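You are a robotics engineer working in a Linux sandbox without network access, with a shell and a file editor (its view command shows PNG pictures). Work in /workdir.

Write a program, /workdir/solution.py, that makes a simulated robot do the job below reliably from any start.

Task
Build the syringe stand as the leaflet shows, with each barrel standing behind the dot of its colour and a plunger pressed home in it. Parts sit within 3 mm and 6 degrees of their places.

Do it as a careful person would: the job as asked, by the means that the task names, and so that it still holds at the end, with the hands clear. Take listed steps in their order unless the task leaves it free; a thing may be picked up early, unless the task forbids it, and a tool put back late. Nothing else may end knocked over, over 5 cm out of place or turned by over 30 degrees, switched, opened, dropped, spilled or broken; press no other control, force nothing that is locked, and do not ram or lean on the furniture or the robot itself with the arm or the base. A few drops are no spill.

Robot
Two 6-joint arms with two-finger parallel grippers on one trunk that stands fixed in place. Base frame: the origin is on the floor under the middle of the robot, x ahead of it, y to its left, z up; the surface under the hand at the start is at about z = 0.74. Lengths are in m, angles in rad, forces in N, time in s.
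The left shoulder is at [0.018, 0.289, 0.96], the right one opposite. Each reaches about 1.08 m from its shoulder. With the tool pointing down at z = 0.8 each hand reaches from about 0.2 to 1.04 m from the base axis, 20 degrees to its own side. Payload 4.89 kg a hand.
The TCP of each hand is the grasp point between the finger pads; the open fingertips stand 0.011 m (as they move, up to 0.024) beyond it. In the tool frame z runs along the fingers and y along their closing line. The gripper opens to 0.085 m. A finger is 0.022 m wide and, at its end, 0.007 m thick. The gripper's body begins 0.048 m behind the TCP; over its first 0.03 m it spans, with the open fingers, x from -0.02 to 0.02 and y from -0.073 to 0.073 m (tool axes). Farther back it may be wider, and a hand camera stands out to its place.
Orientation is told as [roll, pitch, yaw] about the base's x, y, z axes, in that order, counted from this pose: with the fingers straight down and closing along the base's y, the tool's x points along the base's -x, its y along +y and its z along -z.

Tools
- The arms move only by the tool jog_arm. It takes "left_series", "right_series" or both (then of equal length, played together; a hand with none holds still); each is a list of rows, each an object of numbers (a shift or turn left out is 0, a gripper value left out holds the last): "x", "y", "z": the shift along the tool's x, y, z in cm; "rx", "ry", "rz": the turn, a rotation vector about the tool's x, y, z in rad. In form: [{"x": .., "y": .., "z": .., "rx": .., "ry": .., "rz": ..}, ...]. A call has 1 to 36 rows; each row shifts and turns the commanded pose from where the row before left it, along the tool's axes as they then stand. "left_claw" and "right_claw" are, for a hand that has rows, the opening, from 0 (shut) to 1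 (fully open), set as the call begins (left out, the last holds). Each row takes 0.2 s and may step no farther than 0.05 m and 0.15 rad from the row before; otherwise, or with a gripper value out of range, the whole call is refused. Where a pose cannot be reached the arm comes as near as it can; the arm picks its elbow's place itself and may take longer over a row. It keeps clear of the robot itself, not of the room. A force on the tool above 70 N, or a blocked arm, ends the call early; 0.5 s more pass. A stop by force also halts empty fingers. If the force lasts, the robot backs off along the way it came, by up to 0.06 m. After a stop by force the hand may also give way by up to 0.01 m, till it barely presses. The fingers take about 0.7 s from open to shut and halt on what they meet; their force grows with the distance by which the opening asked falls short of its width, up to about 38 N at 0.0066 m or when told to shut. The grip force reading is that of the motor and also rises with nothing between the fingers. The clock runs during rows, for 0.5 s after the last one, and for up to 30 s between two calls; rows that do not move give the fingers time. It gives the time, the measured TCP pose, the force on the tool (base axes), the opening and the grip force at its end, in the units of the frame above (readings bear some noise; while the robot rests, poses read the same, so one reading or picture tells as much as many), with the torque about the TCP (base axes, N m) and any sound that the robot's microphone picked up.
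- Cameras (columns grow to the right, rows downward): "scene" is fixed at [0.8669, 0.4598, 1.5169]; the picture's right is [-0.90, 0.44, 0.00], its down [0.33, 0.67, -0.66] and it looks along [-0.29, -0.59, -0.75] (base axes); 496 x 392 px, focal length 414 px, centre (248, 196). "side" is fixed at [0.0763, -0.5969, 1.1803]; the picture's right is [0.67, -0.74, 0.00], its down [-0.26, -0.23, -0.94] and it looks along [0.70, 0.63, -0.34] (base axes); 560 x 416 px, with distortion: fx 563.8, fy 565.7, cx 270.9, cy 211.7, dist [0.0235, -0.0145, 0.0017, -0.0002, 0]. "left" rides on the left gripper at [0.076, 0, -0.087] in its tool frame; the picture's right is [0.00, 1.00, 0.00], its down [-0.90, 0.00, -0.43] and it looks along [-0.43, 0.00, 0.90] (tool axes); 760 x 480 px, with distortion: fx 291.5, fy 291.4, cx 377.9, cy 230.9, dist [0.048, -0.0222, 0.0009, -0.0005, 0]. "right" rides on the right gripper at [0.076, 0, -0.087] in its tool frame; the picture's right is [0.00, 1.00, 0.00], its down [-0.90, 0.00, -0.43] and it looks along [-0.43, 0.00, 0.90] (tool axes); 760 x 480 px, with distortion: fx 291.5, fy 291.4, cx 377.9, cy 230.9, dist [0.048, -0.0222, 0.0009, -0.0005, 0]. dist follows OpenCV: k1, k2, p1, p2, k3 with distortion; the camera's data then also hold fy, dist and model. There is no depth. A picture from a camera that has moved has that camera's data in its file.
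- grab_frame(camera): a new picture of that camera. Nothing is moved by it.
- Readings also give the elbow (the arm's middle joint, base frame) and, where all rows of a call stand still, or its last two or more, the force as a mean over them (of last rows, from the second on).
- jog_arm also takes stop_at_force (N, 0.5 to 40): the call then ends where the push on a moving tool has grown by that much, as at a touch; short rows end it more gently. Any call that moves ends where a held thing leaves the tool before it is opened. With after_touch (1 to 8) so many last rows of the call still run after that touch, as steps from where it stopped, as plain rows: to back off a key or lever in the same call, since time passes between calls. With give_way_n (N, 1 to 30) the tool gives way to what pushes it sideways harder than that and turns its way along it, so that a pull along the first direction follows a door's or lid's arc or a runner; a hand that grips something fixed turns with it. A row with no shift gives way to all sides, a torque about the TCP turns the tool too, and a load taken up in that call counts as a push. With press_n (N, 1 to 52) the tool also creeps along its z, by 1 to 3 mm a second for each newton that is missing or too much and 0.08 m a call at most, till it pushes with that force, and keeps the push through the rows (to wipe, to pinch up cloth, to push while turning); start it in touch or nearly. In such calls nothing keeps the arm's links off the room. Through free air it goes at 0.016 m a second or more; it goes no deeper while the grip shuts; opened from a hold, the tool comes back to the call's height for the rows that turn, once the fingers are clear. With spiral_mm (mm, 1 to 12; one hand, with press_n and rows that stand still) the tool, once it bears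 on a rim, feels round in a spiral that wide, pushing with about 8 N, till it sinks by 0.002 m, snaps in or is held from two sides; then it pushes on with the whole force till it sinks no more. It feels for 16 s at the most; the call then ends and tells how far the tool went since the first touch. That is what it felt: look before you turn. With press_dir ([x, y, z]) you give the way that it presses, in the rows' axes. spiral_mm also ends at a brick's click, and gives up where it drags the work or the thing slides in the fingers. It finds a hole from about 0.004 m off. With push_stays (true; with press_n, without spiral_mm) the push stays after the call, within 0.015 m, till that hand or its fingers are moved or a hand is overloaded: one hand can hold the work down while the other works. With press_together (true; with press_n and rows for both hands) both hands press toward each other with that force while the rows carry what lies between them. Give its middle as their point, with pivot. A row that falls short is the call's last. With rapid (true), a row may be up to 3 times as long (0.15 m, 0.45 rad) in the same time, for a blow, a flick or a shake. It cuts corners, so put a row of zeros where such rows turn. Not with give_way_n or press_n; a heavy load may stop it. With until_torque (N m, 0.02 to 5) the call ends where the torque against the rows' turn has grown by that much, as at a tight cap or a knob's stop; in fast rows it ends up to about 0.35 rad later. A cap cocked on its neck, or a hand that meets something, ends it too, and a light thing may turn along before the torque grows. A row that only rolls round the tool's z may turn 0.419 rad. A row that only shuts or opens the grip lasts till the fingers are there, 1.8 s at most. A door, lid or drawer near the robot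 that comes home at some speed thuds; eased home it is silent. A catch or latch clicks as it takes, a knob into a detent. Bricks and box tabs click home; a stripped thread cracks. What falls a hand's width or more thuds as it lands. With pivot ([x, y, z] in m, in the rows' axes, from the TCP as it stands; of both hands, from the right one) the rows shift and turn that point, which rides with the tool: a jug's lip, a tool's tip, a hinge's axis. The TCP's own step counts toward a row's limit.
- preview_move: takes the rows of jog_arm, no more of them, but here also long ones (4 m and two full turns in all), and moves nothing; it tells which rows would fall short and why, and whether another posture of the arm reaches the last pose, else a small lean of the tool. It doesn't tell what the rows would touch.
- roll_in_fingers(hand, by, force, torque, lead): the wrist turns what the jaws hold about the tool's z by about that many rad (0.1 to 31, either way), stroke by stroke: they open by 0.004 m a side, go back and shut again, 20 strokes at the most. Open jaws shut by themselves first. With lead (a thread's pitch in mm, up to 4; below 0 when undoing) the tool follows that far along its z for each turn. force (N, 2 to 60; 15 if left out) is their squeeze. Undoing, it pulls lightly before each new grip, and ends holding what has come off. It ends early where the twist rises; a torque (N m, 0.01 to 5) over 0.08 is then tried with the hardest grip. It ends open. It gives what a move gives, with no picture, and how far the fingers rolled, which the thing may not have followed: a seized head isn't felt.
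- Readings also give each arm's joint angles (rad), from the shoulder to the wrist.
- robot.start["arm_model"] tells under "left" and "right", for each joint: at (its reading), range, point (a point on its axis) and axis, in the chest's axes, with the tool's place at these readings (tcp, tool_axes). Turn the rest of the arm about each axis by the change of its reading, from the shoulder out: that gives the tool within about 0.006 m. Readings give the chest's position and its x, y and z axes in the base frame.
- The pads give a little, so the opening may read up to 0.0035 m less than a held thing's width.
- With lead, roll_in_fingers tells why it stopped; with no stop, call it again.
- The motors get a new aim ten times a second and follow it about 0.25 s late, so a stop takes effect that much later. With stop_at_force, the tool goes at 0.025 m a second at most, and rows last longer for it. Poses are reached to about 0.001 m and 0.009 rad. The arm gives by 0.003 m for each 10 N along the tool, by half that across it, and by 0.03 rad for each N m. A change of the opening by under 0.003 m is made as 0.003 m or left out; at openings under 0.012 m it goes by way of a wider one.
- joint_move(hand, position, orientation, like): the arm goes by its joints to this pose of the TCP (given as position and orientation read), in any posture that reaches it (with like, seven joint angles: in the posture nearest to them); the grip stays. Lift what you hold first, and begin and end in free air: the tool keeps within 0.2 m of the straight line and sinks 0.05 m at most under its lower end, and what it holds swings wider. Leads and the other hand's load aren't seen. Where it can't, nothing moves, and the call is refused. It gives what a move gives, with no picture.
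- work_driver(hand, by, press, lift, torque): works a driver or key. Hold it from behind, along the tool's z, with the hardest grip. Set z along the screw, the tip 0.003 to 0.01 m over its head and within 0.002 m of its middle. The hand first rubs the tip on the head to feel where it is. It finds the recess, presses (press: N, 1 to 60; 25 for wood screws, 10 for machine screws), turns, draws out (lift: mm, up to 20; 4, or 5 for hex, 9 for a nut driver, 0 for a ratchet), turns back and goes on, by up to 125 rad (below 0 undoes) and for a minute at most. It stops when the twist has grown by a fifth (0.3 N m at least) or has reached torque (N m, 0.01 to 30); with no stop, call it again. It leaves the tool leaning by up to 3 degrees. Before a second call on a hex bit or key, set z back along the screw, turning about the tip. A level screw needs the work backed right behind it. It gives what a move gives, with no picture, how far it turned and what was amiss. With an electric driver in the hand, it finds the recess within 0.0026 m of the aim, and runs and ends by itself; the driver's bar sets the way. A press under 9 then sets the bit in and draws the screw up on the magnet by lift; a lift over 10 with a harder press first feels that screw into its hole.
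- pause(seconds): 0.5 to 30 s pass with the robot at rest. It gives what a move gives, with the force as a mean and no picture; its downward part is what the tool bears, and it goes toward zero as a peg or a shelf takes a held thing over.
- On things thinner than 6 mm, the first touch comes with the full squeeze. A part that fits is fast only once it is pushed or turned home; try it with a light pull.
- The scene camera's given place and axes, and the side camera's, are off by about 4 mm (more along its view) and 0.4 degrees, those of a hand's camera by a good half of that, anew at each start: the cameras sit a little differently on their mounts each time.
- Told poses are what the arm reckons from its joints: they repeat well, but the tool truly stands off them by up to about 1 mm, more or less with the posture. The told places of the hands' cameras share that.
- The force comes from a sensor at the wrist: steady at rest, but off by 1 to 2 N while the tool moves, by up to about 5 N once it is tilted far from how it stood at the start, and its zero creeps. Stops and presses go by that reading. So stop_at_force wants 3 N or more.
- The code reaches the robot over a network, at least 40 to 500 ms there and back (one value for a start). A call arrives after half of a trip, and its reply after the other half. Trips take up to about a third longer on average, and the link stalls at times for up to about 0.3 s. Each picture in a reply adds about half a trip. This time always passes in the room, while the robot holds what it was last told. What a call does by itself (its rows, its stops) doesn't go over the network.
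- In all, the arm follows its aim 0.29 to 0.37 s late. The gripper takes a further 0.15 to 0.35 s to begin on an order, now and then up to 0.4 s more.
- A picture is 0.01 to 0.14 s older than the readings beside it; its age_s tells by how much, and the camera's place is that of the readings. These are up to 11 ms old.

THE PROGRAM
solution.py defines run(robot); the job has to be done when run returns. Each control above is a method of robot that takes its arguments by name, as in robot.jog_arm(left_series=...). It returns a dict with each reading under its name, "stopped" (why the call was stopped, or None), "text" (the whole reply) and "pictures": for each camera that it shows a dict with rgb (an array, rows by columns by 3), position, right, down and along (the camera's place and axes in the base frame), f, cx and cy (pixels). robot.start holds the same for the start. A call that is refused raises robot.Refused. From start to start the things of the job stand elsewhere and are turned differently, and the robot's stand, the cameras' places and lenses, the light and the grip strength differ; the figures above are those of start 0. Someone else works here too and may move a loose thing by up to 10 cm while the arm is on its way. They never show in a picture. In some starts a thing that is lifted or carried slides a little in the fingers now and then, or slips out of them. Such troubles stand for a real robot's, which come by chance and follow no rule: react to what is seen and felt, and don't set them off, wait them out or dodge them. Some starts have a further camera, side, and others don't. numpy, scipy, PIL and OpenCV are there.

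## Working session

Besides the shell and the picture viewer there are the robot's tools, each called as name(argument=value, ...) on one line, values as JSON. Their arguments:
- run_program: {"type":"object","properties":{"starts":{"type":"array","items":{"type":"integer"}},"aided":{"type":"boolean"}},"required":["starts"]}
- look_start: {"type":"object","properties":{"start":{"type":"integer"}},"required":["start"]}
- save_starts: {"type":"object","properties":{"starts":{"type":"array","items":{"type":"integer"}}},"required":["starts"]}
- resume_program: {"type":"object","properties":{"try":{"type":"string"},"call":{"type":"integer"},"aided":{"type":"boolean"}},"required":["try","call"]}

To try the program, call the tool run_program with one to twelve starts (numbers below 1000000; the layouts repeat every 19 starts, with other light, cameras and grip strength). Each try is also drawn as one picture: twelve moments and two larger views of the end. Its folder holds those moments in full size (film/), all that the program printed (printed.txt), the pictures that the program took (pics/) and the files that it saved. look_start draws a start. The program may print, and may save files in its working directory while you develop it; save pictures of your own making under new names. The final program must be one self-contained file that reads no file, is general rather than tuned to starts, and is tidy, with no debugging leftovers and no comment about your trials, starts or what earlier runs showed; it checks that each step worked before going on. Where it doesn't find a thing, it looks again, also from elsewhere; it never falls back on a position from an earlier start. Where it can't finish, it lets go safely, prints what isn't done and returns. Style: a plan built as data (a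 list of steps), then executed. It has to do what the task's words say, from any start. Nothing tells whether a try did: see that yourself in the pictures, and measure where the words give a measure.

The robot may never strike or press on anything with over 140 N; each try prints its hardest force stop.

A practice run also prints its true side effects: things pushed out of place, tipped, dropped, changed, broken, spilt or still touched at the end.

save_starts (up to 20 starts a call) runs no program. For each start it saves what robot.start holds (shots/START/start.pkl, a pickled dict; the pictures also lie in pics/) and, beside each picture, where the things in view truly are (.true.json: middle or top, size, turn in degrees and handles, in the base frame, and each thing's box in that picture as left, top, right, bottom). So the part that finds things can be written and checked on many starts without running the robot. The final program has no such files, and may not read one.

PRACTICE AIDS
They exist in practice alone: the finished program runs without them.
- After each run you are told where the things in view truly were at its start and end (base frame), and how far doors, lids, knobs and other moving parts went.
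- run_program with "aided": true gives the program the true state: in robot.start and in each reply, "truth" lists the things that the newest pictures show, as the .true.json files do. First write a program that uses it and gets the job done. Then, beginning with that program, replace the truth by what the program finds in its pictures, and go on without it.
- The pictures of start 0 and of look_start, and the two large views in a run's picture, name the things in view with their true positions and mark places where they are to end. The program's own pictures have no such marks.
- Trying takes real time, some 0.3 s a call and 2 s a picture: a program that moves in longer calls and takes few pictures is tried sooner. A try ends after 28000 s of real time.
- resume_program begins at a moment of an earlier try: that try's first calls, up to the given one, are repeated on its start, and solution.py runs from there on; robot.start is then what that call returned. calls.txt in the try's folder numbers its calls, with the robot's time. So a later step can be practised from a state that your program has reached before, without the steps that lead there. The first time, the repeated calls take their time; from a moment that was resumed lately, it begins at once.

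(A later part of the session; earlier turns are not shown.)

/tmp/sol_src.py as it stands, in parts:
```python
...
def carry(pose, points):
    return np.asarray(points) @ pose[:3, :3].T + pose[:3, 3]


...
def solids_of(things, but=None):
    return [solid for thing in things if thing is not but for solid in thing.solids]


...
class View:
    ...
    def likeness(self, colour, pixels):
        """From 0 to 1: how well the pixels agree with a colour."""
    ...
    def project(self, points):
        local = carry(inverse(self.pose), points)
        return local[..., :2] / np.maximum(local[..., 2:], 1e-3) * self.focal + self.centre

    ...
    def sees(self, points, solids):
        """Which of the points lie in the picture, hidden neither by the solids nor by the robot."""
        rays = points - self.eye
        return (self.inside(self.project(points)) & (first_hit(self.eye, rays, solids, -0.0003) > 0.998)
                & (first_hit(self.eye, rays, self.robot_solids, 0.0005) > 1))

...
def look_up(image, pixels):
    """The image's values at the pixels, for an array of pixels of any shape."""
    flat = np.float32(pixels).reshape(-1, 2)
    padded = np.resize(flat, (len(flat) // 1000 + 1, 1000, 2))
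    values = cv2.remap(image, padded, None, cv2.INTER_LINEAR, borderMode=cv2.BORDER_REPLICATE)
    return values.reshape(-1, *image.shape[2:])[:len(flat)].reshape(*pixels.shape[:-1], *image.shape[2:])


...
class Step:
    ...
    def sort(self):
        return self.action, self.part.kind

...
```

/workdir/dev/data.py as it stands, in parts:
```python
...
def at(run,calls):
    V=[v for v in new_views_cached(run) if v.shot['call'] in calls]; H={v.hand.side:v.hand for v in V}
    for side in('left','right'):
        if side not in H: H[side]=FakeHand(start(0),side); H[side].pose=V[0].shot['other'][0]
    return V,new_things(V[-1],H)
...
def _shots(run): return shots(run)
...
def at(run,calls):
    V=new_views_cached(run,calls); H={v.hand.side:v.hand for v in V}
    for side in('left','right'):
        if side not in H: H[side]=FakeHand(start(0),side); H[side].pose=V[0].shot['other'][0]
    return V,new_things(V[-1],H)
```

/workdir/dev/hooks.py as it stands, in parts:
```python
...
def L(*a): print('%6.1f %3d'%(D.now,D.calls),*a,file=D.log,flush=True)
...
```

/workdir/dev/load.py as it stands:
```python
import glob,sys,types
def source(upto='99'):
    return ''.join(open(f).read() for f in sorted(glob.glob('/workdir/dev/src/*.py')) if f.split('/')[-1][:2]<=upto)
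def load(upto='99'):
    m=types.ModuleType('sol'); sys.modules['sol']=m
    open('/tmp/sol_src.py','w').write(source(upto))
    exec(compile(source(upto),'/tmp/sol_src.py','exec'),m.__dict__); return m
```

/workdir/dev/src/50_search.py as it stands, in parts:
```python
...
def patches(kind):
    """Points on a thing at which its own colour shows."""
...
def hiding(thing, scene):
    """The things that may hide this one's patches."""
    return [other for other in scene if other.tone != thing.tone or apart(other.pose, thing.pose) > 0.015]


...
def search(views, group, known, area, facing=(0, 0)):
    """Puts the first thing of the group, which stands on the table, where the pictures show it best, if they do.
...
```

```bash
cd /workdir; cat > dev/margins.py <<'E'
import sys,re,glob
for r in sys.argv[1:]:
  for d in sorted(glob.glob(f'/workdir/runs/{r}*')):
    try: L=open(d+'/log.txt').read().split('\n')
    except: continue
    T=[]
    for l in L:
        m=re.search(r'track (\w+) (.*?) q ([\d.]+) c ([\d.]+)',l)
        if m: T.append((float(m[3])*float(m[4])**.25,m[1],m[2],m[3],m[4],l.split()[1]))
    T.sort()
    print(d.split('/')[-1],len(T),'|',*['%.2f %s %s q%s c%s @%s;'%t for t in T[:4]])
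    print('    ',[l[:150] for l in L if '!!!!' in l or 'MISSING' in l or 'spiral' in l], L[-2])
E
python dev/margins.py 037; head -12 runs/037_start606/log.txt | cut -c1-200
```

```text
037_start1035 130 | 0.44 lr blue barrel q0.53 c0.46 @336; 0.53 rl red barrel q0.71 c0.30 @291; 0.70 rr base q0.79 c0.62 @378; 0.71 rr base q0.79 c0.67 @225;
     []  964.4 383 cpu 139
037_start1045 116 | 0.42 lr red barrel q0.54 c0.38 @304; 0.73 r base q0.75 c0.92 @96; 0.76 l base q0.82 c0.72 @194; 0.76 l base q0.80 c0.81 @146;
     [] 1001.0 351 cpu 122
037_start1058 129 | 0.75 l base q0.92 c0.44 @99; 0.76 l rail q0.98 c0.36 @91; 0.76 lr red barrel q0.88 c0.57 @334; 0.77 r base q0.91 c0.52 @268;
     []  936.2 382 cpu 121
037_start1064 110 | 0.72 ll plunger q0.87 c0.48 @266; 0.78 l base q0.90 c0.56 @274; 0.78 lr red barrel q0.91 c0.54 @295; 0.79 rr blue barrel q0.82 c0.85 @337;
     []  877.0 342 cpu 133
037_start1092 132 | 0.75 rr base q0.79 c0.83 @229; 0.77 rr red barrel q0.86 c0.65 @214; 0.78 rr red barrel q0.86 c0.68 @244; 0.78 rr red barrel q0.86 c0.69 @229;
     [' 151.3  50     spiral']  959.2 387 cpu 110
037_start606 123 | 0.47 lr green barrel q0.73 c0.17 @303; 0.64 r base q0.92 c0.23 @356; 0.70 ll plunger q0.83 c0.52 @318; 0.72 l base q0.93 c0.35 @324;
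     [' 148.1  51     spiral']  892.5 371 cpu 141
  72.8  21   calib left [0.73 1.   0.92 0.91 0.88 0.92 0.86] [ 1.5 -0.6 -0.1] err   0.6  -0.9  -1.8 dyaw -0.3
 101.7  32   calib right [0.53 0.99 0.91 0.89 0.92 0.86 0.92] [ 1.1 -0.6  5.9] err   1.0  -0.2  -0.6 dyaw -0.3
 101.7  32    base err   0.8  -0.6   0.0 dyaw -0.3
 101.7  32    block err   1.7  -0.1  -1.5 dyaw 0.3
 101.7  32    block err   0.6   0.6  -0.0 dyaw -0.4
 101.7  32    rest err   1.1  -0.3  -0.3
 101.7  32    leaflet 
 101.7  32 == build in the post -0.112
 101.7  32   fetch right 0.663 -0.351 0.808 r0 t30 h-14 ahead 10.0
 110.9  35     track r block q 0.96 c 0.88 err   1.1  -0.0  -0.3 dyaw 0.3  
 117.6  38     track r block q 0.92 c 0.85 err   1.0  -0.5  -0.1 dyaw 0.3  
 117.6  38     track rr post q 0.95 c 0.90 err   1.4  -1.1  -0.3 rel   0.6  -0.5  -0.3 lean 0.1/0  
```

```bash
cd /workdir; for p in "1035 336" "1035 291" "1045 304" "606 303"; do set -- $p; echo "-- $p"; awk -v c=$2 '$2>=c-3 && $2<=c+1' runs/037_start$1/log.txt | cut -c1-170; done; cat dev/show.py
```

```text
-- 1035 336
 851.9 333   bring
 855.4 334     watch 0.834 -0.251 1.083 r0 t40 h75
 855.4 336     track r base q 0.84 c 0.84 err  -0.8   1.0   0.1 dyaw 0.2  
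 855.4 336     track l base q 0.85 c 0.64 err  -0.8   0.7  -0.2 dyaw 0.3  
 855.4 336     track lr blue barrel q 0.53 c 0.46 err  -0.8   1.2  -0.6 rel   0.0   0.4  -0.4 dyaw -2.6 lean 0.7/0 skew -1.9 
 855.4 336     load 60 q [0.78 0.75 0.78 0.75 0.79 0.75 0.77 0.73] moved 0.2 0.4 err  -1.2   1.1  -0.8 rel  -0.4   0.4  -0.6 lean 0.3/0 op 0.0123 mid 1.2
 855.4 336   line_up
-- 1035 291
 739.8 288   bring
 743.4 289     watch 0.879 0.068 1.086 r0 t40 h-90
 743.4 291     track l base q 0.91 c 0.86 err  -0.6   1.1   0.1 dyaw 0.2  
 743.4 291     track r base q 0.89 c 0.69 err  -0.2   0.5  -0.2 dyaw 0.3  
 743.4 291     track rl red barrel q 0.71 c 0.30 err  -0.2   0.3  -1.0 rel   0.0  -0.2  -0.9 dyaw -1.1 lean 0.9/0 skew -1.4 
 743.4 291     load 60 q [0.8  0.62 0.79 0.62 0.79 0.67 0.84 0.62] moved 2.1 0.5 err   0.7   1.2   0.9 rel   0.9   0.8   1.0 lean 0.4/1 op 0.0123 mid 2.0
 743.4 291   line_up
-- 1045 304
 877.4 301   bring
 881.6 302     watch 0.757 -0.194 1.115 r0 t28 h90
 881.6 304     track r base q 0.90 c 0.62 err   1.4  -0.1   0.2 dyaw -0.3  
 881.6 304     track l base q 0.84 c 0.92 err   1.1   0.0  -0.4 dyaw -0.1  
 881.6 304     track lr red barrel q 0.54 c 0.38 err   0.7   0.2  -0.7 rel  -0.4   0.2  -0.3 dyaw 1.9 lean 0.5/0 skew 1.0 
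 881.6 304     load 12 q [0.86 0.79 0.87 0.78 0.76 0.89 0.87 0.79] moved 1.4 0.3 err   1.3   0.5  -0.7 rel   0.2   0.5  -0.3 lean 0.8/1 op 0.0126 mid -0.4
 881.6 304   line_up
-- 606 303
 741.3 301     watch 0.653 -0.270 1.083 r0 t40 h60
 741.3 303     track r base q 0.93 c 0.77 err   1.2  -0.9   0.2 dyaw -0.2  
 741.3 303     track l base q 0.93 c 0.50 err   1.2  -0.5   0.3 dyaw -0.2  
 741.3 303     track lr green barrel q 0.73 c 0.17 err   1.3  -0.3  -0.1 rel   0.1   0.2  -0.5 dyaw -0.2 lean 0.2/0 skew -0.0 
 741.3 303     load 60 q [0.91 0.4  0.89 0.4  0.8  0.45 0.9  0.4 ] moved 0.7 0.9 err   1.1  -0.2  -0.3 rel  -0.1   0.3  -0.6 lean 0.6/1 op 0.0133 mid -1.3
 741.3 303   line_up
# show.py run:calls:kind[:z] ...   draws the model of the thing nearest the picture's middle (or all of that kind)
import sys; sys.path.insert(0,'/workdir/dev')
from data import *
ims=[]
for a in sys.argv[1:]:
    run,calls,kind,*z=a.split(':'); V,th=at(run,[int(c) for c in calls.split(',')])
    if len(V)==2 and V[0].hand.side!=V[1].hand.side and 'first' not in V[1].shot['tag']: V[1].correction=V[1].shot['anchor']
    g=[t for t in th if kind in t.name]
    for v in V:
        im=draw(v,g,th,int(z[0]) if z else 1,bool(z))
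        if not z and kind in('base','block'):
            for t in g:
                P=carry(t.pose,patches(t.kind)); P=P[v.sees(P,[s for o in th if o is not t for s in o.solids])]; px=v.project(P)
                for (x,y),l in zip(px,v.likeness(t.tone,px)): cv2.circle(im,(int(x),int(y)),2,(255,255,255) if l>.5 else (0,0,255),-1)
                if len(px): print(v.shot['call'],t.name,np.round(np.median(look_up(v.tones,px),axis=0)-v.hand.table_tone,2))
        ims.append(im)
sheet(ims,W=1520)
```

```bash
cd /workdir/dev; python show.py "037_start606:302,303:green:3" "037_start1035:290,291:red:3"; ls -la ../view/a.png
```

```text
-rw-r--r-- 1 agent agent 197678 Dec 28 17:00 ../view/a.png
```

View /workdir/view/a.png

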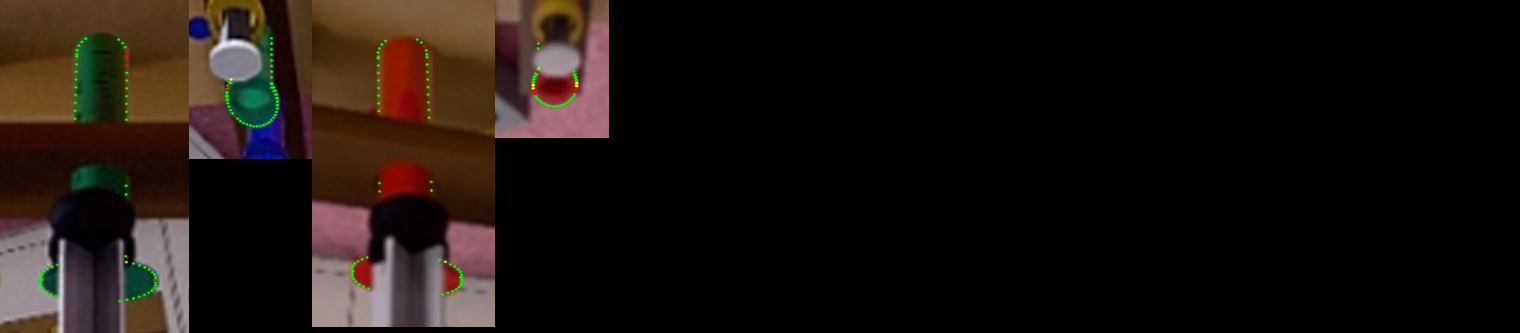

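```bash
cd /workdir/dev; cat > t_btone.py <<'E'
import os; os.environ['UPTO']='99'
from data import *
import data
for run in sys.argv[1:]:
    sh=data._shots(run); acc={}
    for s in sh[14::3]:
        V,th=at(run,[s['call']]); v=V[0]
        for t in th:
            if t.kind=='barrel':
                P=carry(t.pose,patches('barrel')); P=P[v.sees(P,solids_of(hiding(t,th)))]
                if len(P)>5:
                    px=v.project(P); acc.setdefault(t.colour,[]).append(np.r_[np.median(look_up(v.tones,px),axis=0)-v.hand.table_tone,v.likeness(t.tone,px).mean()])
    print(run,*['\n   %s n%d med %s p10 %s p90 %s'%(c,len(a),np.round(np.median(a,0),2),np.round(np.percentile(a,10,0),2),np.round(np.percentile(a,90,0),2)) for c,a in sorted(acc.items())])
E
python t_btone.py 037_start606 037_start1035 037_start1045 037_start1058 037_start1064 037_start1092
```

```text
037_start606 
   blue n23 med [-0.49  1.64 -1.1   0.89] p10 [-1.38  1.46 -1.34  0.69] p90 [ 0.51  1.89 -0.79  0.98] 
   green n24 med [-1.69 -0.56 -1.08  0.86] p10 [-2.26 -0.94 -1.4   0.46] p90 [-0.9  -0.45 -0.56  0.99] 
   red n21 med [ 1.4   0.   -1.13  0.88] p10 [ 1.14 -0.6  -1.32  0.62] p90 [ 1.81  0.12 -0.73  0.96] 
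   yellow n15 med [-0.15 -2.09 -0.36  0.98] p10 [-0.21 -2.38 -0.73  0.33] p90 [-0.11 -0.84 -0.04  1.  ]
037_start1035 
   blue n27 med [ 0.08  1.96 -1.06  0.9 ] p10 [-0.45  1.39 -1.2   0.8 ] p90 [ 0.47  2.1  -0.89  0.99] 
   green n28 med [-1.53 -0.55 -0.97  0.86] p10 [-2.24 -1.   -1.25  0.36] p90 [-1.03 -0.44 -0.43  1.  ] 
   red n23 med [ 1.65 -0.24 -1.11  0.82] p10 [ 1.43 -0.37 -1.35  0.66] p90 [ 1.85 -0.07 -0.99  0.96] 
   yellow n16 med [-0.12 -2.17 -0.32  0.86] p10 [-0.19 -2.39 -0.58  0.68] p90 [-0.09 -1.58 -0.05  1.  ]
037_start1045 
   blue n15 med [ 0.15  1.63 -1.16  0.91] p10 [-0.7   1.44 -1.32  0.79] p90 [ 0.43  1.86 -1.04  0.98] 
   green n19 med [-1.61 -0.49 -1.19  0.93] p10 [-2.45 -0.84 -1.4   0.54] p90 [-0.98 -0.42 -0.92  0.99] 
   red n23 med [ 1.53 -0.09 -1.15  0.73] p10 [ 1.09 -0.21 -1.22  0.6 ] p90 [ 1.68  0.13 -0.98  0.98] 
   yellow n19 med [-0.1  -1.83 -0.45  0.92] p10 [-0.16 -2.07 -0.67  0.34] p90 [-0.07 -0.71 -0.28  1.  ]
037_start1058 
   blue n21 med [-0.25  1.67 -1.42  0.86] p10 [-0.8   1.34 -1.73  0.79] p90 [ 0.44  2.1  -1.27  0.98] 
   green n22 med [-2.03 -0.48 -1.33  0.92] p10 [-2.63 -0.8  -1.77  0.46] p90 [-0.97 -0.4  -1.13  1.  ] 
   red n27 med [ 1.78 -0.12 -1.38  0.79] p10 [ 1.16 -0.42 -1.63  0.68] p90 [ 1.94  0.17 -1.15  0.98] 
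   yellow n24 med [-0.11 -2.09 -0.71  0.98] p10 [-0.14 -2.31 -0.9   0.8 ] p90 [-0.08 -1.79 -0.45  1.  ]
037_start1064 
   blue n17 med [ 0.23  1.62 -1.29  0.88] p10 [-0.68  1.32 -1.45  0.8 ] p90 [ 0.56  1.79 -1.1   0.97] 
   green n19 med [-1.19 -0.49 -1.32  0.85] p10 [-1.91 -0.83 -1.41  0.53] p90 [-0.72 -0.35 -0.91  0.99] 
   red n25 med [ 1.47 -0.09 -1.27  0.82] p10 [ 0.99 -0.19 -1.45  0.64] p90 [ 1.8   0.2  -0.93  0.96] 
   yellow n13 med [-0.07 -1.86 -0.64  0.91] p10 [-0.16 -1.99 -0.84  0.77] p90 [-0.05 -1.56 -0.39  1.  ]
037_start1092 
   blue n24 med [-0.31  1.64 -1.04  0.92] p10 [-0.85  1.03 -1.21  0.76] p90 [ 0.3   1.83 -0.91  0.99] 
   green n23 med [-1.87 -0.52 -1.03  0.96] p10 [-2.55 -0.85 -1.25  0.48] p90 [-0.85 -0.44 -0.76  1.  ] 
   red n19 med [ 1.48 -0.43 -1.21  0.77] p10 [ 1.24 -0.64 -1.4   0.62] p90 [ 1.61 -0.21 -0.87  0.96] 
   yellow n15 med [-0.06 -1.91 -0.29  0.87] p10 [-0.14 -2.34 -0.63  0.78] p90 [-0.05 -1.43 -0.02  1.  ]
```

run_program(starts=[1001,1095,1014,1020,1084,1022,3000,3002,3004,3005,3008,3009], aided=true)

```text
start 1001: the program ran to its end; ended at 962 s after 396 calls; force stops 0; side effects: none; picture: runs/038_start1001/film.png
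truly, at the start (base frame, m): syringe stand base middle [0.906, 0.068, 0.758], turned -64.0 degrees; stand post middle [0.805, 0.33, 0.797], turned -119.0 degrees; stand post middle [0.818, -0.157, 0.797], turned -91.0 degrees; stand rail middle [0.716, 0.047, 0.757], turned -98.0 degrees; syringe barrel middle [0.871, -0.183, 0.805], turned -1.0 degrees; syringe barrel middle [0.908, 0.301, 0.805], turned -119.0 degrees; syringe barrel middle [0.922, -0.133, 0.805], turned -91.0 degrees; syringe barrel middle [0.84, 0.282, 0.805], turned -29.0 degrees; syringe plunger middle [0.921, -0.183, 0.794], turned -91.0 degrees; syringe plunger middle [0.884, 0.257, 0.794], turned -119.0 degrees; syringe plunger middle [0.872, -0.133, 0.794], turned -91.0 degrees; syringe plunger middle [0.865, 0.325, 0.794], turned -119.0 degrees; drying block middle [0.851, 0.304, 0.758], turned -119.0 degrees; rail rest middle [0.716, 0.047, 0.746], turned -98.0 degrees; drying block middle [0.87, -0.158, 0.758], turned -91.0 degrees
truly, at the end (base frame, m): syringe stand base middle [0.906, 0.068, 0.758], turned -64.0 degrees; stand post middle [0.865, 0.173, 0.797], turned -124.0 degrees; stand post middle [0.965, -0.028, 0.797], turned -79.0 degrees; stand rail middle [0.915, 0.072, 0.823], turned -64.0 degrees; syringe barrel middle [0.884, 0.134, 0.805], turned -65.0 degrees; syringe barrel middle [0.905, 0.092, 0.805], turned -65.0 degrees; syringe barrel middle [0.925, 0.052, 0.805], turned -65.0 degrees; syringe barrel middle [0.946, 0.011, 0.805], turned -64.0 degrees; syringe plunger middle [0.946, 0.011, 0.83], turned -96.0 degrees; syringe plunger middle [0.884, 0.134, 0.83], turned -125.0 degrees; syringe plunger middle [0.925, 0.052, 0.83], turned -101.0 degrees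; syringe plunger middle [0.905, 0.092, 0.83], turned -126.0 degrees
The stand is built.
VERDICT True po0.9 po1.0 ra0.4 ba1.0/-1 ba1.2/-1 ba0.6/-1 ba1.1/0 pl0.9 pl1.1 pl0.4 pl1.0

start 1095: the program ran to its end; ended at 880 s after 375 calls; force stops 0; side effects: none; picture: runs/038_start1095/film.png
truly, at the start (base frame, m): syringe stand base middle [0.921, 0.019, 0.758], turned -84.0 degrees; stand post middle [0.822, 0.278, 0.797], turned -97.0 degrees; stand post middle [0.819, -0.25, 0.797], turned -92.0 degrees; stand rail middle [0.767, -0.037, 0.757], turned -62.0 degrees; syringe barrel middle [0.872, -0.276, 0.805], turned -2.0 degrees; syringe barrel middle [0.928, 0.29, 0.805], turned -97.0 degrees; syringe barrel middle [0.923, -0.228, 0.805], turned -92.0 degrees; syringe barrel middle [0.872, 0.246, 0.805], turned -7.0 degrees; syringe plunger middle [0.922, -0.278, 0.794], turned -92.0 degrees; syringe plunger middle [0.922, 0.24, 0.794], turned -97.0 degrees; syringe plunger middle [0.873, -0.226, 0.794], turned -92.0 degrees; syringe plunger middle [0.879, 0.296, 0.794], turned -97.0 degrees; drying block middle [0.874, 0.271, 0.758], turned -97.0 degrees; rail rest middle [0.767, -0.037, 0.746], turned -62.0 degrees
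truly, at the end (base frame, m): syringe stand base middle [0.921, 0.019, 0.758], turned -84.0 degrees; stand post middle [0.919, 0.131, 0.797], turned -99.0 degrees; stand post middle [0.942, -0.092, 0.797], turned -84.0 degrees; stand rail middle [0.93, 0.02, 0.823], turned -84.0 degrees; syringe barrel middle [0.923, 0.089, 0.805], turned -84.0 degrees; syringe barrel middle [0.928, 0.043, 0.805], turned -83.0 degrees; syringe barrel middle [0.933, -0.003, 0.805], turned -83.0 degrees; syringe barrel middle [0.938, -0.049, 0.805], turned -85.0 degrees; syringe plunger middle [0.938, -0.049, 0.83], turned -74.0 degrees; syringe plunger middle [0.923, 0.089, 0.83], turned -119.0 degrees; syringe plunger middle [0.933, -0.003, 0.83], turned -98.0 degrees; syringe plunger middle [0.928, 0.043, 0.83], turned -114.0 degrees
The stand is built.
VERDICT True po0.6 po1.0 ra0.9 ba0.9/0 ba0.7/1 ba0.6/1 ba0.7/-1 pl0.8 pl0.6 pl0.5 pl0.5

start 1014: the program ran to its end; ended at 1039 s after 373 calls; force stops 0; side effects: none; picture: runs/038_start1014/film.png
truly, at the start (base frame, m): syringe stand base middle [0.752, 0.032, 0.758], turned -75.0 degrees; stand post middle [0.633, 0.26, 0.797], turned -65.0 degrees; stand post middle [0.668, -0.187, 0.797], turned -112.0 degrees; stand rail middle [0.579, 0.046, 0.757], turned -120.0 degrees; syringe barrel middle [0.709, -0.23, 0.805], turned -22.0 degrees; syringe barrel middle [0.718, 0.326, 0.805], turned -65.0 degrees; syringe barrel middle [0.774, -0.202, 0.805], turned -112.0 degrees; syringe barrel middle [0.693, 0.259, 0.805], turned 25.0 degrees; syringe plunger middle [0.755, -0.248, 0.794], turned -112.0 degrees; syringe plunger middle [0.738, 0.28, 0.794], turned -65.0 degrees; syringe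 plunger middle [0.727, -0.184, 0.794], turned -112.0 degrees; syringe plunger middle [0.672, 0.305, 0.794], turned -65.0 degrees; drying block middle [0.681, 0.281, 0.758], turned -65.0 degrees; drying block middle [0.716, -0.206, 0.758], turned -112.0 degrees; rail rest middle [0.579, 0.046, 0.746], turned -120.0 degrees
truly, at the end (base frame, m): syringe stand base middle [0.752, 0.032, 0.758], turned -75.0 degrees; stand post middle [0.733, 0.143, 0.797], turned -75.0 degrees; stand post middle [0.789, -0.074, 0.797], turned -106.0 degrees; stand rail middle [0.761, 0.035, 0.823], turned -75.0 degrees; syringe barrel middle [0.744, 0.101, 0.805], turned -75.0 degrees; syringe barrel middle [0.756, 0.057, 0.805], turned -75.0 degrees; syringe barrel middle [0.767, 0.012, 0.805], turned -75.0 degrees; syringe barrel middle [0.779, -0.032, 0.805], turned -76.0 degrees; syringe plunger middle [0.779, -0.032, 0.83], turned -100.0 degrees; syringe plunger middle [0.744, 0.101, 0.83], turned -97.0 degrees; syringe plunger middle [0.767, 0.012, 0.83], turned -88.0 degrees; syringe plunger middle [0.756, 0.057, 0.83], turned -90.0 degrees; drying block middle [0.681, 0.281, 0.758], turned -66.0 degrees
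The stand is built.
VERDICT True po0.5 po1.7 ra0.8 ba0.6/0 ba0.6/0 ba0.9/0 ba0.7/-1 pl0.4 pl0.4 pl0.8 pl0.6

start 1020: the program ran to its end; ended at 911 s after 384 calls; force stops 0; side effects: none; picture: runs/038_start1020/film.png
truly, at the start (base frame, m): syringe stand base middle [0.906, 0.068, 0.758], turned -64.0 degrees; stand post middle [0.805, 0.33, 0.797], turned -119.0 degrees; stand post middle [0.818, -0.157, 0.797], turned -91.0 degrees; stand rail middle [0.716, 0.047, 0.757], turned -98.0 degrees; syringe barrel middle [0.871, -0.183, 0.805], turned -1.0 degrees; syringe barrel middle [0.908, 0.301, 0.805], turned -119.0 degrees; syringe barrel middle [0.922, -0.133, 0.805], turned -91.0 degrees; syringe barrel middle [0.84, 0.282, 0.805], turned -29.0 degrees; syringe plunger middle [0.921, -0.183, 0.794], turned -91.0 degrees; syringe plunger middle [0.884, 0.257, 0.794], turned -119.0 degrees; syringe plunger middle [0.872, -0.133, 0.794], turned -91.0 degrees; syringe plunger middle [0.865, 0.325, 0.794], turned -119.0 degrees; rail rest middle [0.716, 0.047, 0.746], turned -98.0 degrees; drying block middle [0.87, -0.158, 0.758], turned -91.0 degrees
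truly, at the end (base frame, m): syringe stand base middle [0.906, 0.068, 0.758], turned -64.0 degrees; stand post middle [0.865, 0.173, 0.797], turned -125.0 degrees; stand post middle [0.964, -0.028, 0.797], turned -63.0 degrees; stand rail middle [0.915, 0.073, 0.823], turned -64.0 degrees; syringe barrel middle [0.885, 0.134, 0.805], turned -64.0 degrees; syringe barrel middle [0.904, 0.093, 0.805], turned -63.0 degrees; syringe barrel middle [0.925, 0.052, 0.805], turned -64.0 degrees; syringe barrel middle [0.945, 0.011, 0.805], turned -63.0 degrees; syringe plunger middle [0.945, 0.011, 0.83], turned -89.0 degrees; syringe plunger middle [0.885, 0.134, 0.83], turned -119.0 degrees; syringe plunger middle [0.925, 0.052, 0.83], turned -124.0 degrees; syringe plunger middle [0.904, 0.093, 0.83], turned -126.0 degrees
The stand is built.
VERDICT True po0.9 po0.4 ra0.6 ba0.7/0 ba1.0/1 ba0.6/0 ba0.8/1 pl0.5 pl0.9 pl0.4 pl0.7

start 1084: the program ran to its end; ended at 939 s after 381 calls; force stops 0; side effects: none; picture: runs/038_start1084/film.png
truly, at the start (base frame, m): syringe stand base middle [0.819, 0.071, 0.758], turned -73.0 degrees; stand post middle [0.683, 0.337, 0.797], turned -96.0 degrees; stand post middle [0.737, -0.172, 0.797], turned -76.0 degrees; stand rail middle [0.622, 0.051, 0.757], turned -105.0 degrees; syringe barrel middle [0.795, -0.182, 0.805], turned 14.0 degrees; syringe barrel middle [0.789, 0.351, 0.805], turned -96.0 degrees; syringe barrel middle [0.831, -0.122, 0.805], turned -76.0 degrees; syringe barrel middle [0.734, 0.306, 0.805], turned -6.0 degrees; syringe plunger middle [0.844, -0.17, 0.794], turned -76.0 degrees; syringe plunger middle [0.784, 0.301, 0.794], turned -96.0 degrees; syringe plunger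 middle [0.783, -0.134, 0.794], turned -76.0 degrees; syringe plunger middle [0.739, 0.356, 0.794], turned -96.0 degrees; drying block middle [0.787, -0.159, 0.758], turned -76.0 degrees; rail rest middle [0.622, 0.051, 0.746], turned -105.0 degrees; drying block middle [0.735, 0.331, 0.758], turned -96.0 degrees
truly, at the end (base frame, m): syringe stand base middle [0.818, 0.071, 0.758], turned -73.0 degrees; stand post middle [0.795, 0.181, 0.797], turned -102.0 degrees; stand post middle [0.861, -0.033, 0.797], turned -88.0 degrees; stand rail middle [0.828, 0.074, 0.823], turned -73.0 degrees; syringe barrel middle [0.808, 0.14, 0.805], turned 107.0 degrees; syringe barrel middle [0.821, 0.096, 0.805], turned -71.0 degrees; syringe barrel middle [0.834, 0.052, 0.805], turned -74.0 degrees; syringe barrel middle [0.848, 0.007, 0.805], turned -76.0 degrees; syringe plunger middle [0.848, 0.007, 0.83], turned -62.0 degrees; syringe plunger middle [0.808, 0.14, 0.83], turned -97.0 degrees; syringe plunger middle [0.834, 0.052, 0.83], turned -61.0 degrees; syringe plunger middle [0.821, 0.096, 0.83], turned -106.0 degrees
The stand is built.
VERDICT True po0.3 po0.8 ra0.4 ba0.8/0 ba0.5/2 ba0.6/-1 ba1.1/-3 pl0.7 pl0.3 pl0.4 pl1.0

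start 1022: the program ran to its end; ended at 906 s after 353 calls; force stops 0; side effects: none; picture: runs/038_start1022/film.png
truly, at the start (base frame, m): syringe stand base middle [0.678, 0.041, 0.758], turned -88.0 degrees; stand post middle [0.56, 0.278, 0.797], turned -66.0 degrees; stand post middle [0.576, -0.182, 0.797], turned -82.0 degrees; stand rail middle [0.509, 0.059, 0.757], turned -77.0 degrees; syringe barrel middle [0.632, -0.2, 0.805], turned 8.0 degrees; syringe barrel middle [0.645, 0.343, 0.805], turned -66.0 degrees; syringe barrel middle [0.675, -0.143, 0.805], turned -82.0 degrees; syringe barrel middle [0.619, 0.277, 0.805], turned 24.0 degrees; syringe plunger middle [0.682, -0.193, 0.794], turned -82.0 degrees; syringe plunger middle [0.665, 0.298, 0.794], turned -66.0 degrees; syringe plunger middle [0.626, -0.15, 0.794], turned -82.0 degrees; syringe plunger middle [0.599, 0.323, 0.794], turned -66.0 degrees; drying block middle [0.627, -0.175, 0.758], turned -82.0 degrees; drying block middle [0.607, 0.299, 0.758], turned -66.0 degrees; rail rest middle [0.509, 0.059, 0.746], turned -77.0 degrees; kitchen roll middle [1.01, 0.57, 0.855], turned -90.0 degrees
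truly, at the end (base frame, m): syringe stand base middle [0.678, 0.041, 0.758], turned -88.0 degrees; stand post middle [0.685, 0.153, 0.797], turned -99.0 degrees; stand post middle [0.691, -0.071, 0.797], turned -103.0 degrees; stand rail middle [0.688, 0.041, 0.823], turned -88.0 degrees; syringe barrel middle [0.686, 0.11, 0.805], turned 92.0 degrees; syringe barrel middle [0.687, 0.064, 0.805], turned -88.0 degrees; syringe barrel middle [0.689, 0.018, 0.805], turned -90.0 degrees; syringe barrel middle [0.69, -0.028, 0.805], turned -88.0 degrees; syringe plunger middle [0.69, -0.028, 0.83], turned -59.0 degrees; syringe plunger middle [0.686, 0.11, 0.83], turned -70.0 degrees; syringe plunger middle [0.689, 0.018, 0.83], turned -74.0 degrees; syringe plunger middle [0.687, 0.064, 0.83], turned -99.0 degrees; drying block middle [0.607, 0.299, 0.758], turned -66.0 degrees; drying block middle [0.627, -0.175, 0.758], turned -83.0 degrees
The stand is built.
VERDICT True po1.0 po1.0 ra0.3 ba0.7/0 ba0.6/0 ba0.7/-2 ba0.8/0 pl0.6 pl0.5 pl0.5 pl0.6

start 3000: the program ran to its end; ended at 927 s after 374 calls; force stops 0; side effects: none; picture: runs/038_start3000/film.png
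truly, at the start (base frame, m): syringe stand base middle [0.745, -0.131, 0.758], turned 68.0 degrees; stand post middle [0.694, 0.101, 0.797], turned -50.0 degrees; stand post middle [0.666, -0.351, 0.797], turned -104.0 degrees; stand rail middle [0.559, -0.123, 0.757], turned -101.0 degrees; syringe barrel middle [0.713, -0.388, 0.805], turned -14.0 degrees; syringe barrel middle [0.758, 0.187, 0.805], turned -50.0 degrees; syringe barrel middle [0.773, -0.352, 0.805], turned -104.0 degrees; syringe barrel middle [0.751, 0.116, 0.805], turned 40.0 degrees; syringe plunger middle [0.761, -0.4, 0.794], turned -104.0 degrees; syringe plunger middle [0.79, 0.148, 0.794], turned -50.0 degrees; syringe plunger middle [0.725, -0.34, 0.794], turned -104.0 degrees; syringe plunger middle [0.719, 0.155, 0.794], turned -50.0 degrees; drying block middle [0.717, -0.364, 0.758], turned -104.0 degrees; rail rest middle [0.559, -0.123, 0.746], turned -101.0 degrees; drying block middle [0.734, 0.134, 0.758], turned -50.0 degrees
truly, at the end (base frame, m): syringe stand base middle [0.745, -0.131, 0.758], turned 68.0 degrees; stand post middle [0.778, -0.024, 0.797], turned -52.0 degrees; stand post middle [0.693, -0.231, 0.797], turned -83.0 degrees; stand rail middle [0.736, -0.127, 0.823], turned -112.0 degrees; syringe barrel middle [0.71, -0.192, 0.805], turned 68.0 degrees; syringe barrel middle [0.727, -0.149, 0.805], turned -112.0 degrees; syringe barrel middle [0.744, -0.106, 0.805], turned -113.0 degrees; syringe barrel middle [0.762, -0.063, 0.805], turned 68.0 degrees; syringe plunger middle [0.71, -0.192, 0.83], turned -101.0 degrees; syringe plunger middle [0.762, -0.063, 0.83], turned -45.0 degrees; syringe plunger middle [0.727, -0.149, 0.83], turned -93.0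 degrees; syringe plunger middle [0.744, -0.106, 0.83], turned -67.0 degrees; rail rest middle [0.558, -0.123, 0.746], turned -101.0 degrees
The stand is built.
VERDICT True po0.8 po0.7 ra0.4 ba0.9/0 ba0.7/0 ba0.6/-1 ba0.7/0 pl0.8 pl0.5 pl0.4 pl0.6

start 3002: the program ran to its end; ended at 1058 s after 410 calls; force stops 0; side effects: none; picture: runs/038_start3002/film.png
truly, at the start (base frame, m): syringe stand base middle [0.749, -0.083, 0.758], turned -78.0 degrees; stand post middle [0.626, 0.181, 0.797], turned -63.0 degrees; stand post middle [0.697, -0.341, 0.797], turned -66.0 degrees; stand rail middle [0.583, -0.148, 0.757], turned -85.0 degrees; syringe barrel middle [0.756, -0.341, 0.805], turned 24.0 degrees; syringe barrel middle [0.707, 0.251, 0.805], turned -63.0 degrees; syringe barrel middle [0.781, -0.275, 0.805], turned -66.0 degrees; syringe barrel middle [0.685, 0.184, 0.805], turned 27.0 degrees; syringe plunger middle [0.802, -0.32, 0.794], turned -66.0 degrees; syringe plunger middle [0.73, 0.207, 0.794], turned -63.0 degrees; syringe plunger middle [0.736, -0.296, 0.794], turned -66.0 degrees; syringe plunger middle [0.663, 0.228, 0.794], turned -63.0 degrees; drying block middle [0.672, 0.205, 0.758], turned -63.0 degrees; drying block middle [0.744, -0.319, 0.758], turned -66.0 degrees; rail rest middle [0.583, -0.148, 0.746], turned -85.0 degrees
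truly, at the end (base frame, m): syringe stand base middle [0.749, -0.084, 0.758], turned -78.0 degrees; stand post middle [0.736, 0.028, 0.797], turned -63.0 degrees; stand post middle [0.782, -0.191, 0.797], turned -79.0 degrees; stand rail middle [0.76, -0.081, 0.823], turned -78.0 degrees; syringe barrel middle [0.745, -0.014, 0.805], turned 102.0 degrees; syringe barrel middle [0.754, -0.059, 0.805], turned -78.0 degrees; syringe barrel middle [0.764, -0.104, 0.805], turned -76.0 degrees; syringe barrel middle [0.773, -0.149, 0.805], turned -77.0 degrees; syringe plunger middle [0.773, -0.149, 0.83], turned -54.0 degrees; syringe plunger middle [0.745, -0.014, 0.83], turned -105.0 degrees; syringe plunger middle [0.764, -0.104, 0.83], turned -51.0 degrees; syringe plunger middle [0.754, -0.059, 0.83], turned -124.0 degrees; rail rest middle [0.584, -0.148, 0.746], turned -85.0 degrees; drying block middle [0.672, 0.205, 0.758], turned -63.0 degrees
The stand is built.
VERDICT True po0.7 po0.5 ra1.5 ba0.9/0 ba0.7/0 ba0.8/2 ba0.7/1 pl0.8 pl0.5 pl0.7 pl0.5

start 3004: the program ran to its end; ended at 986 s after 391 calls; force stops 0; side effects: none; picture: runs/038_start3004/film.png
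truly, at the start (base frame, m): syringe stand base middle [0.826, 0.055, 0.758], turned -75.0 degrees; stand post middle [0.626, 0.28, 0.797], turned -79.0 degrees; stand post middle [0.72, -0.18, 0.797], turned -116.0 degrees; stand rail middle [0.626, 0.055, 0.757], turned -82.0 degrees; syringe barrel middle [0.757, -0.227, 0.805], turned -26.0 degrees; syringe barrel middle [0.723, 0.325, 0.805], turned -79.0 degrees; syringe barrel middle [0.824, -0.204, 0.805], turned -116.0 degrees; syringe barrel middle [0.684, 0.266, 0.805], turned 11.0 degrees; syringe plunger middle [0.802, -0.249, 0.794], turned -116.0 degrees; syringe plunger middle [0.733, 0.276, 0.794], turned -79.0 degrees; syringe plunger middle [0.78, -0.182, 0.794], turned -116.0 degrees; syringe plunger middle [0.674, 0.315, 0.794], turned -79.0 degrees; drying block middle [0.677, 0.29, 0.758], turned -79.0 degrees; drying block middle [0.767, -0.203, 0.758], turned -116.0 degrees; rail rest middle [0.626, 0.055, 0.746], turned -82.0 degrees
truly, at the end (base frame, m): syringe stand base middle [0.826, 0.055, 0.758], turned -75.0 degrees; stand post middle [0.808, 0.166, 0.797], turned -105.0 degrees; stand post middle [0.864, -0.051, 0.797], turned -106.0 degrees; stand rail middle [0.836, 0.057, 0.823], turned -75.0 degrees; syringe barrel middle [0.818, 0.124, 0.805], turned -76.0 degrees; syringe barrel middle [0.83, 0.08, 0.805], turned -74.0 degrees; syringe barrel middle [0.842, 0.036, 0.805], turned -75.0 degrees; syringe barrel middle [0.853, -0.01, 0.805], turned -77.0 degrees; syringe plunger middle [0.853, -0.01, 0.83], turned -95.0 degrees; syringe plunger middle [0.818, 0.124, 0.83], turned -72.0 degrees; syringe plunger middle [0.842, 0.036, 0.83], turned -101.0 degrees; syringe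 plunger middle [0.83, 0.08, 0.83], turned -110.0 degrees; drying block middle [0.677, 0.29, 0.758], turned -79.0 degrees
The stand is built.
VERDICT True po1.4 po0.8 ra0.7 ba0.6/-1 ba0.6/1 ba0.9/0 ba1.2/-2 pl0.4 pl0.4 pl0.8 pl1.1

start 3005: the program ran to its end; ended at 899 s after 368 calls; force stops 0; side effects: none; picture: runs/038_start3005/film.png
truly, at the start (base frame, m): syringe stand base middle [0.814, 0.091, 0.758], turned -94.0 degrees; stand post middle [0.59, 0.345, 0.797], turned -103.0 degrees; stand post middle [0.719, -0.157, 0.797], turned -62.0 degrees; stand rail middle [0.655, 0.089, 0.757], turned -114.0 degrees; syringe barrel middle [0.779, -0.154, 0.805], turned 28.0 degrees; syringe barrel middle [0.697, 0.347, 0.805], turned -103.0 degrees; syringe barrel middle [0.8, -0.086, 0.805], turned -62.0 degrees; syringe barrel middle [0.637, 0.309, 0.805], turned -13.0 degrees; syringe plunger middle [0.823, -0.13, 0.794], turned -62.0 degrees; syringe plunger middle [0.686, 0.298, 0.794], turned -103.0 degrees; syringe plunger middle [0.755, -0.109, 0.794], turned -62.0 degrees; syringe plunger middle [0.648, 0.358, 0.794], turned -103.0 degrees; drying block middle [0.641, 0.334, 0.758], turned -103.0 degrees; rail rest middle [0.655, 0.089, 0.746], turned -114.0 degrees; drying block middle [0.765, -0.132, 0.758], turned -62.0 degrees
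truly, at the end (base frame, m): syringe stand base middle [0.814, 0.091, 0.758], turned -94.0 degrees; stand post middle [0.832, 0.202, 0.797], turned -108.0 degrees; stand post middle [0.816, -0.021, 0.797], turned -109.0 degrees; stand rail middle [0.824, 0.091, 0.823], turned 86.0 degrees; syringe barrel middle [0.829, 0.16, 0.805], turned 86.0 degrees; syringe barrel middle [0.826, 0.114, 0.805], turned -93.0 degrees; syringe barrel middle [0.822, 0.068, 0.805], turned -93.0 degrees; syringe barrel middle [0.819, 0.022, 0.805], turned -94.0 degrees; syringe plunger middle [0.819, 0.022, 0.83], turned -32.0 degrees; syringe plunger middle [0.829, 0.16, 0.83], turned -115.0 degrees; syringe plunger middle [0.822, 0.068, 0.83], turned -69.0 degrees; syringe plunger middle [0.826, 0.114, 0.83], turned -118.0 degrees; drying block middle [0.641, 0.334, 0.758], turned -103.0 degrees
The stand is built.
VERDICT True po0.3 po0.5 ra0.7 ba1.0/0 ba1.0/1 ba0.9/1 ba0.7/0 pl0.9 pl0.9 pl0.8 pl0.6

start 3008: the program ran to its end; ended at 973 s after 320 calls; force stops 0; side effects: barrel red is still touched; picture: runs/038_start3008/film.png
truly, at the start (base frame, m): syringe stand base middle [0.668, -0.072, 0.758], turned 90.0 degrees; stand post middle [0.588, 0.169, 0.797], turned -103.0 degrees; stand post middle [0.6, -0.351, 0.797], turned -71.0 degrees; stand rail middle [0.509, -0.057, 0.757], turned -84.0 degrees; syringe barrel middle [0.659, -0.356, 0.805], turned 19.0 degrees; syringe barrel middle [0.695, 0.17, 0.805], turned -103.0 degrees; syringe barrel middle [0.689, -0.293, 0.805], turned -71.0 degrees; syringe barrel middle [0.635, 0.133, 0.805], turned -13.0 degrees; syringe plunger middle [0.706, -0.34, 0.794], turned -71.0 degrees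; syringe plunger middle [0.684, 0.122, 0.794], turned -103.0 degrees; syringe plunger middle [0.642, -0.309, 0.794], turned -71.0 degrees; syringe plunger middle [0.646, 0.181, 0.794], turned -103.0 degrees; drying block middle [0.649, -0.334, 0.758], turned -71.0 degrees; drying block middle [0.639, 0.157, 0.758], turned -103.0 degrees; rail rest middle [0.509, -0.057, 0.746], turned -84.0 degrees
truly, at the end (base frame, m): syringe stand base middle [0.667, -0.069, 0.758], turned 89.0 degrees; stand post middle [0.668, 0.04, 0.799], turned -105.0 degrees; stand post middle [0.653, -0.178, 0.798], turned -60.0 degrees; stand rail middle [0.587, -0.038, 0.79], turned -149.0 degrees; syringe barrel middle [0.556, -0.11, 0.964], turned 85.0 degrees; syringe barrel middle [0.695, 0.17, 0.805], turned -103.0 degrees; syringe barrel middle [0.689, -0.293, 0.805], turned -71.0 degrees; syringe barrel middle [0.643, -0.005, 0.813], turned 169.0 degrees; syringe plunger middle [0.706, -0.34, 0.794], turned -71.0 degrees; syringe plunger middle [0.684, 0.122, 0.794], turned -103.0 degrees; syringe plunger middle [0.642, -0.309, 0.794], turned -71.0 degrees; syringe plunger middle [0.646, 0.181, 0.794], turned -103.0 degrees; rail rest middle [0.508, -0.058, 0.746], turned -84.0 degrees; drying block middle [0.639, 0.157, 0.758], turned -103.0 degrees; drying block middle [0.649, -0.334, 0.758], turned -71.0 degrees; syringe leaflet middle [0.934, -0.057, 0.873], turned -111.0 degrees
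Setback while trying to build in the blue barrel: the base is not where it was.
Setback while trying to build in the red barrel: the base is not where it was.
Setback while trying to build in the red barrel: the base is not where it was.
Setback while trying to build in the red barrel: the base is not where it was.
Setback while trying to build in the red barrel: the base is not where it was.
Setback while trying to build in the red barrel: the base is not where it was.
Setback while trying to build in the red barrel: the base is not where it was.
Setback while trying to build in the red barrel: the base is not where it was.
CRASH build in the red barrel RuntimeError('too many setbacks')
VERDICT False po3.7 po9.8 ra83.3 ba133.7/80 ba88.3/80 ba44.1/80 ba18.2/80 pl175.5 pl218.6 pl173.7 pl129.7

start 3009: the program ran to its end; ended at 862 s after 356 calls; force stops 0; side effects: none; picture: runs/038_start3009/film.png
truly, at the start (base frame, m): syringe stand base middle [0.752, 0.032, 0.758], turned -75.0 degrees; stand post middle [0.633, 0.26, 0.797], turned -65.0 degrees; stand post middle [0.668, -0.187, 0.797], turned -112.0 degrees; stand rail middle [0.579, 0.046, 0.757], turned -120.0 degrees; syringe barrel middle [0.709, -0.23, 0.805], turned -22.0 degrees; syringe barrel middle [0.718, 0.326, 0.805], turned -65.0 degrees; syringe barrel middle [0.774, -0.202, 0.805], turned -112.0 degrees; syringe barrel middle [0.693, 0.259, 0.805], turned 25.0 degrees; syringe plunger middle [0.755, -0.248, 0.794], turned -112.0 degrees; syringe plunger middle [0.738, 0.28, 0.794], turned -65.0 degrees; syringe plunger middle [0.727, -0.184, 0.794], turned -112.0 degrees; syringe plunger middle [0.672, 0.305, 0.794], turned -65.0 degrees; drying block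 middle [0.681, 0.281, 0.758], turned -65.0 degrees; drying block middle [0.716, -0.206, 0.758], turned -112.0 degrees; rail rest middle [0.579, 0.046, 0.746], turned -120.0 degrees
truly, at the end (base frame, m): syringe stand base middle [0.752, 0.032, 0.758], turned -75.0 degrees; stand post middle [0.733, 0.143, 0.797], turned -75.0 degrees; stand post middle [0.79, -0.073, 0.797], turned -106.0 degrees; stand rail middle [0.761, 0.035, 0.823], turned -75.0 degrees; syringe barrel middle [0.744, 0.101, 0.805], turned -75.0 degrees; syringe barrel middle [0.755, 0.057, 0.805], turned -74.0 degrees; syringe barrel middle [0.767, 0.012, 0.805], turned -77.0 degrees; syringe barrel middle [0.778, -0.032, 0.805], turned -77.0 degrees; syringe plunger middle [0.778, -0.032, 0.83], turned -85.0 degrees; syringe plunger middle [0.744, 0.101, 0.83], turned -110.0 degrees; syringe plunger middle [0.767, 0.012, 0.83], turned -90.0 degrees; syringe plunger middle [0.755, 0.057, 0.83], turned -95.0 degrees; drying block middle [0.681, 0.281, 0.758], turned -65.0 degrees
The stand is built.
VERDICT True po0.5 po0.9 ra0.8 ba0.6/0 ba0.9/1 ba0.9/-2 ba1.6/-2 pl0.4 pl0.8 pl0.8 pl1.5
```

```bash
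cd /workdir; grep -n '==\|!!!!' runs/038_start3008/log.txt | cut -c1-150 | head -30
```

```text
8: 104.6  32 == build in the post -0.112
31: 180.0  58 == build in the post 0.112
55: 246.9  86 == build in the rail 0.0
75: 316.6 111 == build in the blue barrel 0.069
115: 423.4 154 !!!! track the base is not where it was fits [0.75 0.41 0.6 ]
126: 475.7 173 == build in the blue barrel 0.069
127: 475.7 173 == build in the red barrel -0.069
136: 529.4 187 !!!! track the base is not where it was fits [0.92 0.35 0.67]
147: 561.0 197 == build in the red barrel -0.069
151: 581.3 201 !!!! track the base is not where it was fits [0.97 0.35 0.67]
162: 612.6 211 == build in the red barrel -0.069
166: 631.6 215 !!!! track the base is not where it was fits [0.96 0.36 0.68]
177: 662.8 225 == build in the red barrel -0.069
193: 754.0 252 !!!! track the base is not where it was fits [0.73 0.44 0.66]
204: 784.5 262 == build in the red barrel -0.069
208: 802.2 266 !!!! track the base is not where it was fits [0.96 0.45 0.68]
219: 833.1 276 == build in the red barrel -0.069
223: 850.2 280 !!!! track the base is not where it was fits [0.96 0.43 0.64]
234: 880.7 290 == build in the red barrel -0.069
250: 971.5 317 !!!! track the base is not where it was fits [0.72 0.44 0.63]
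```

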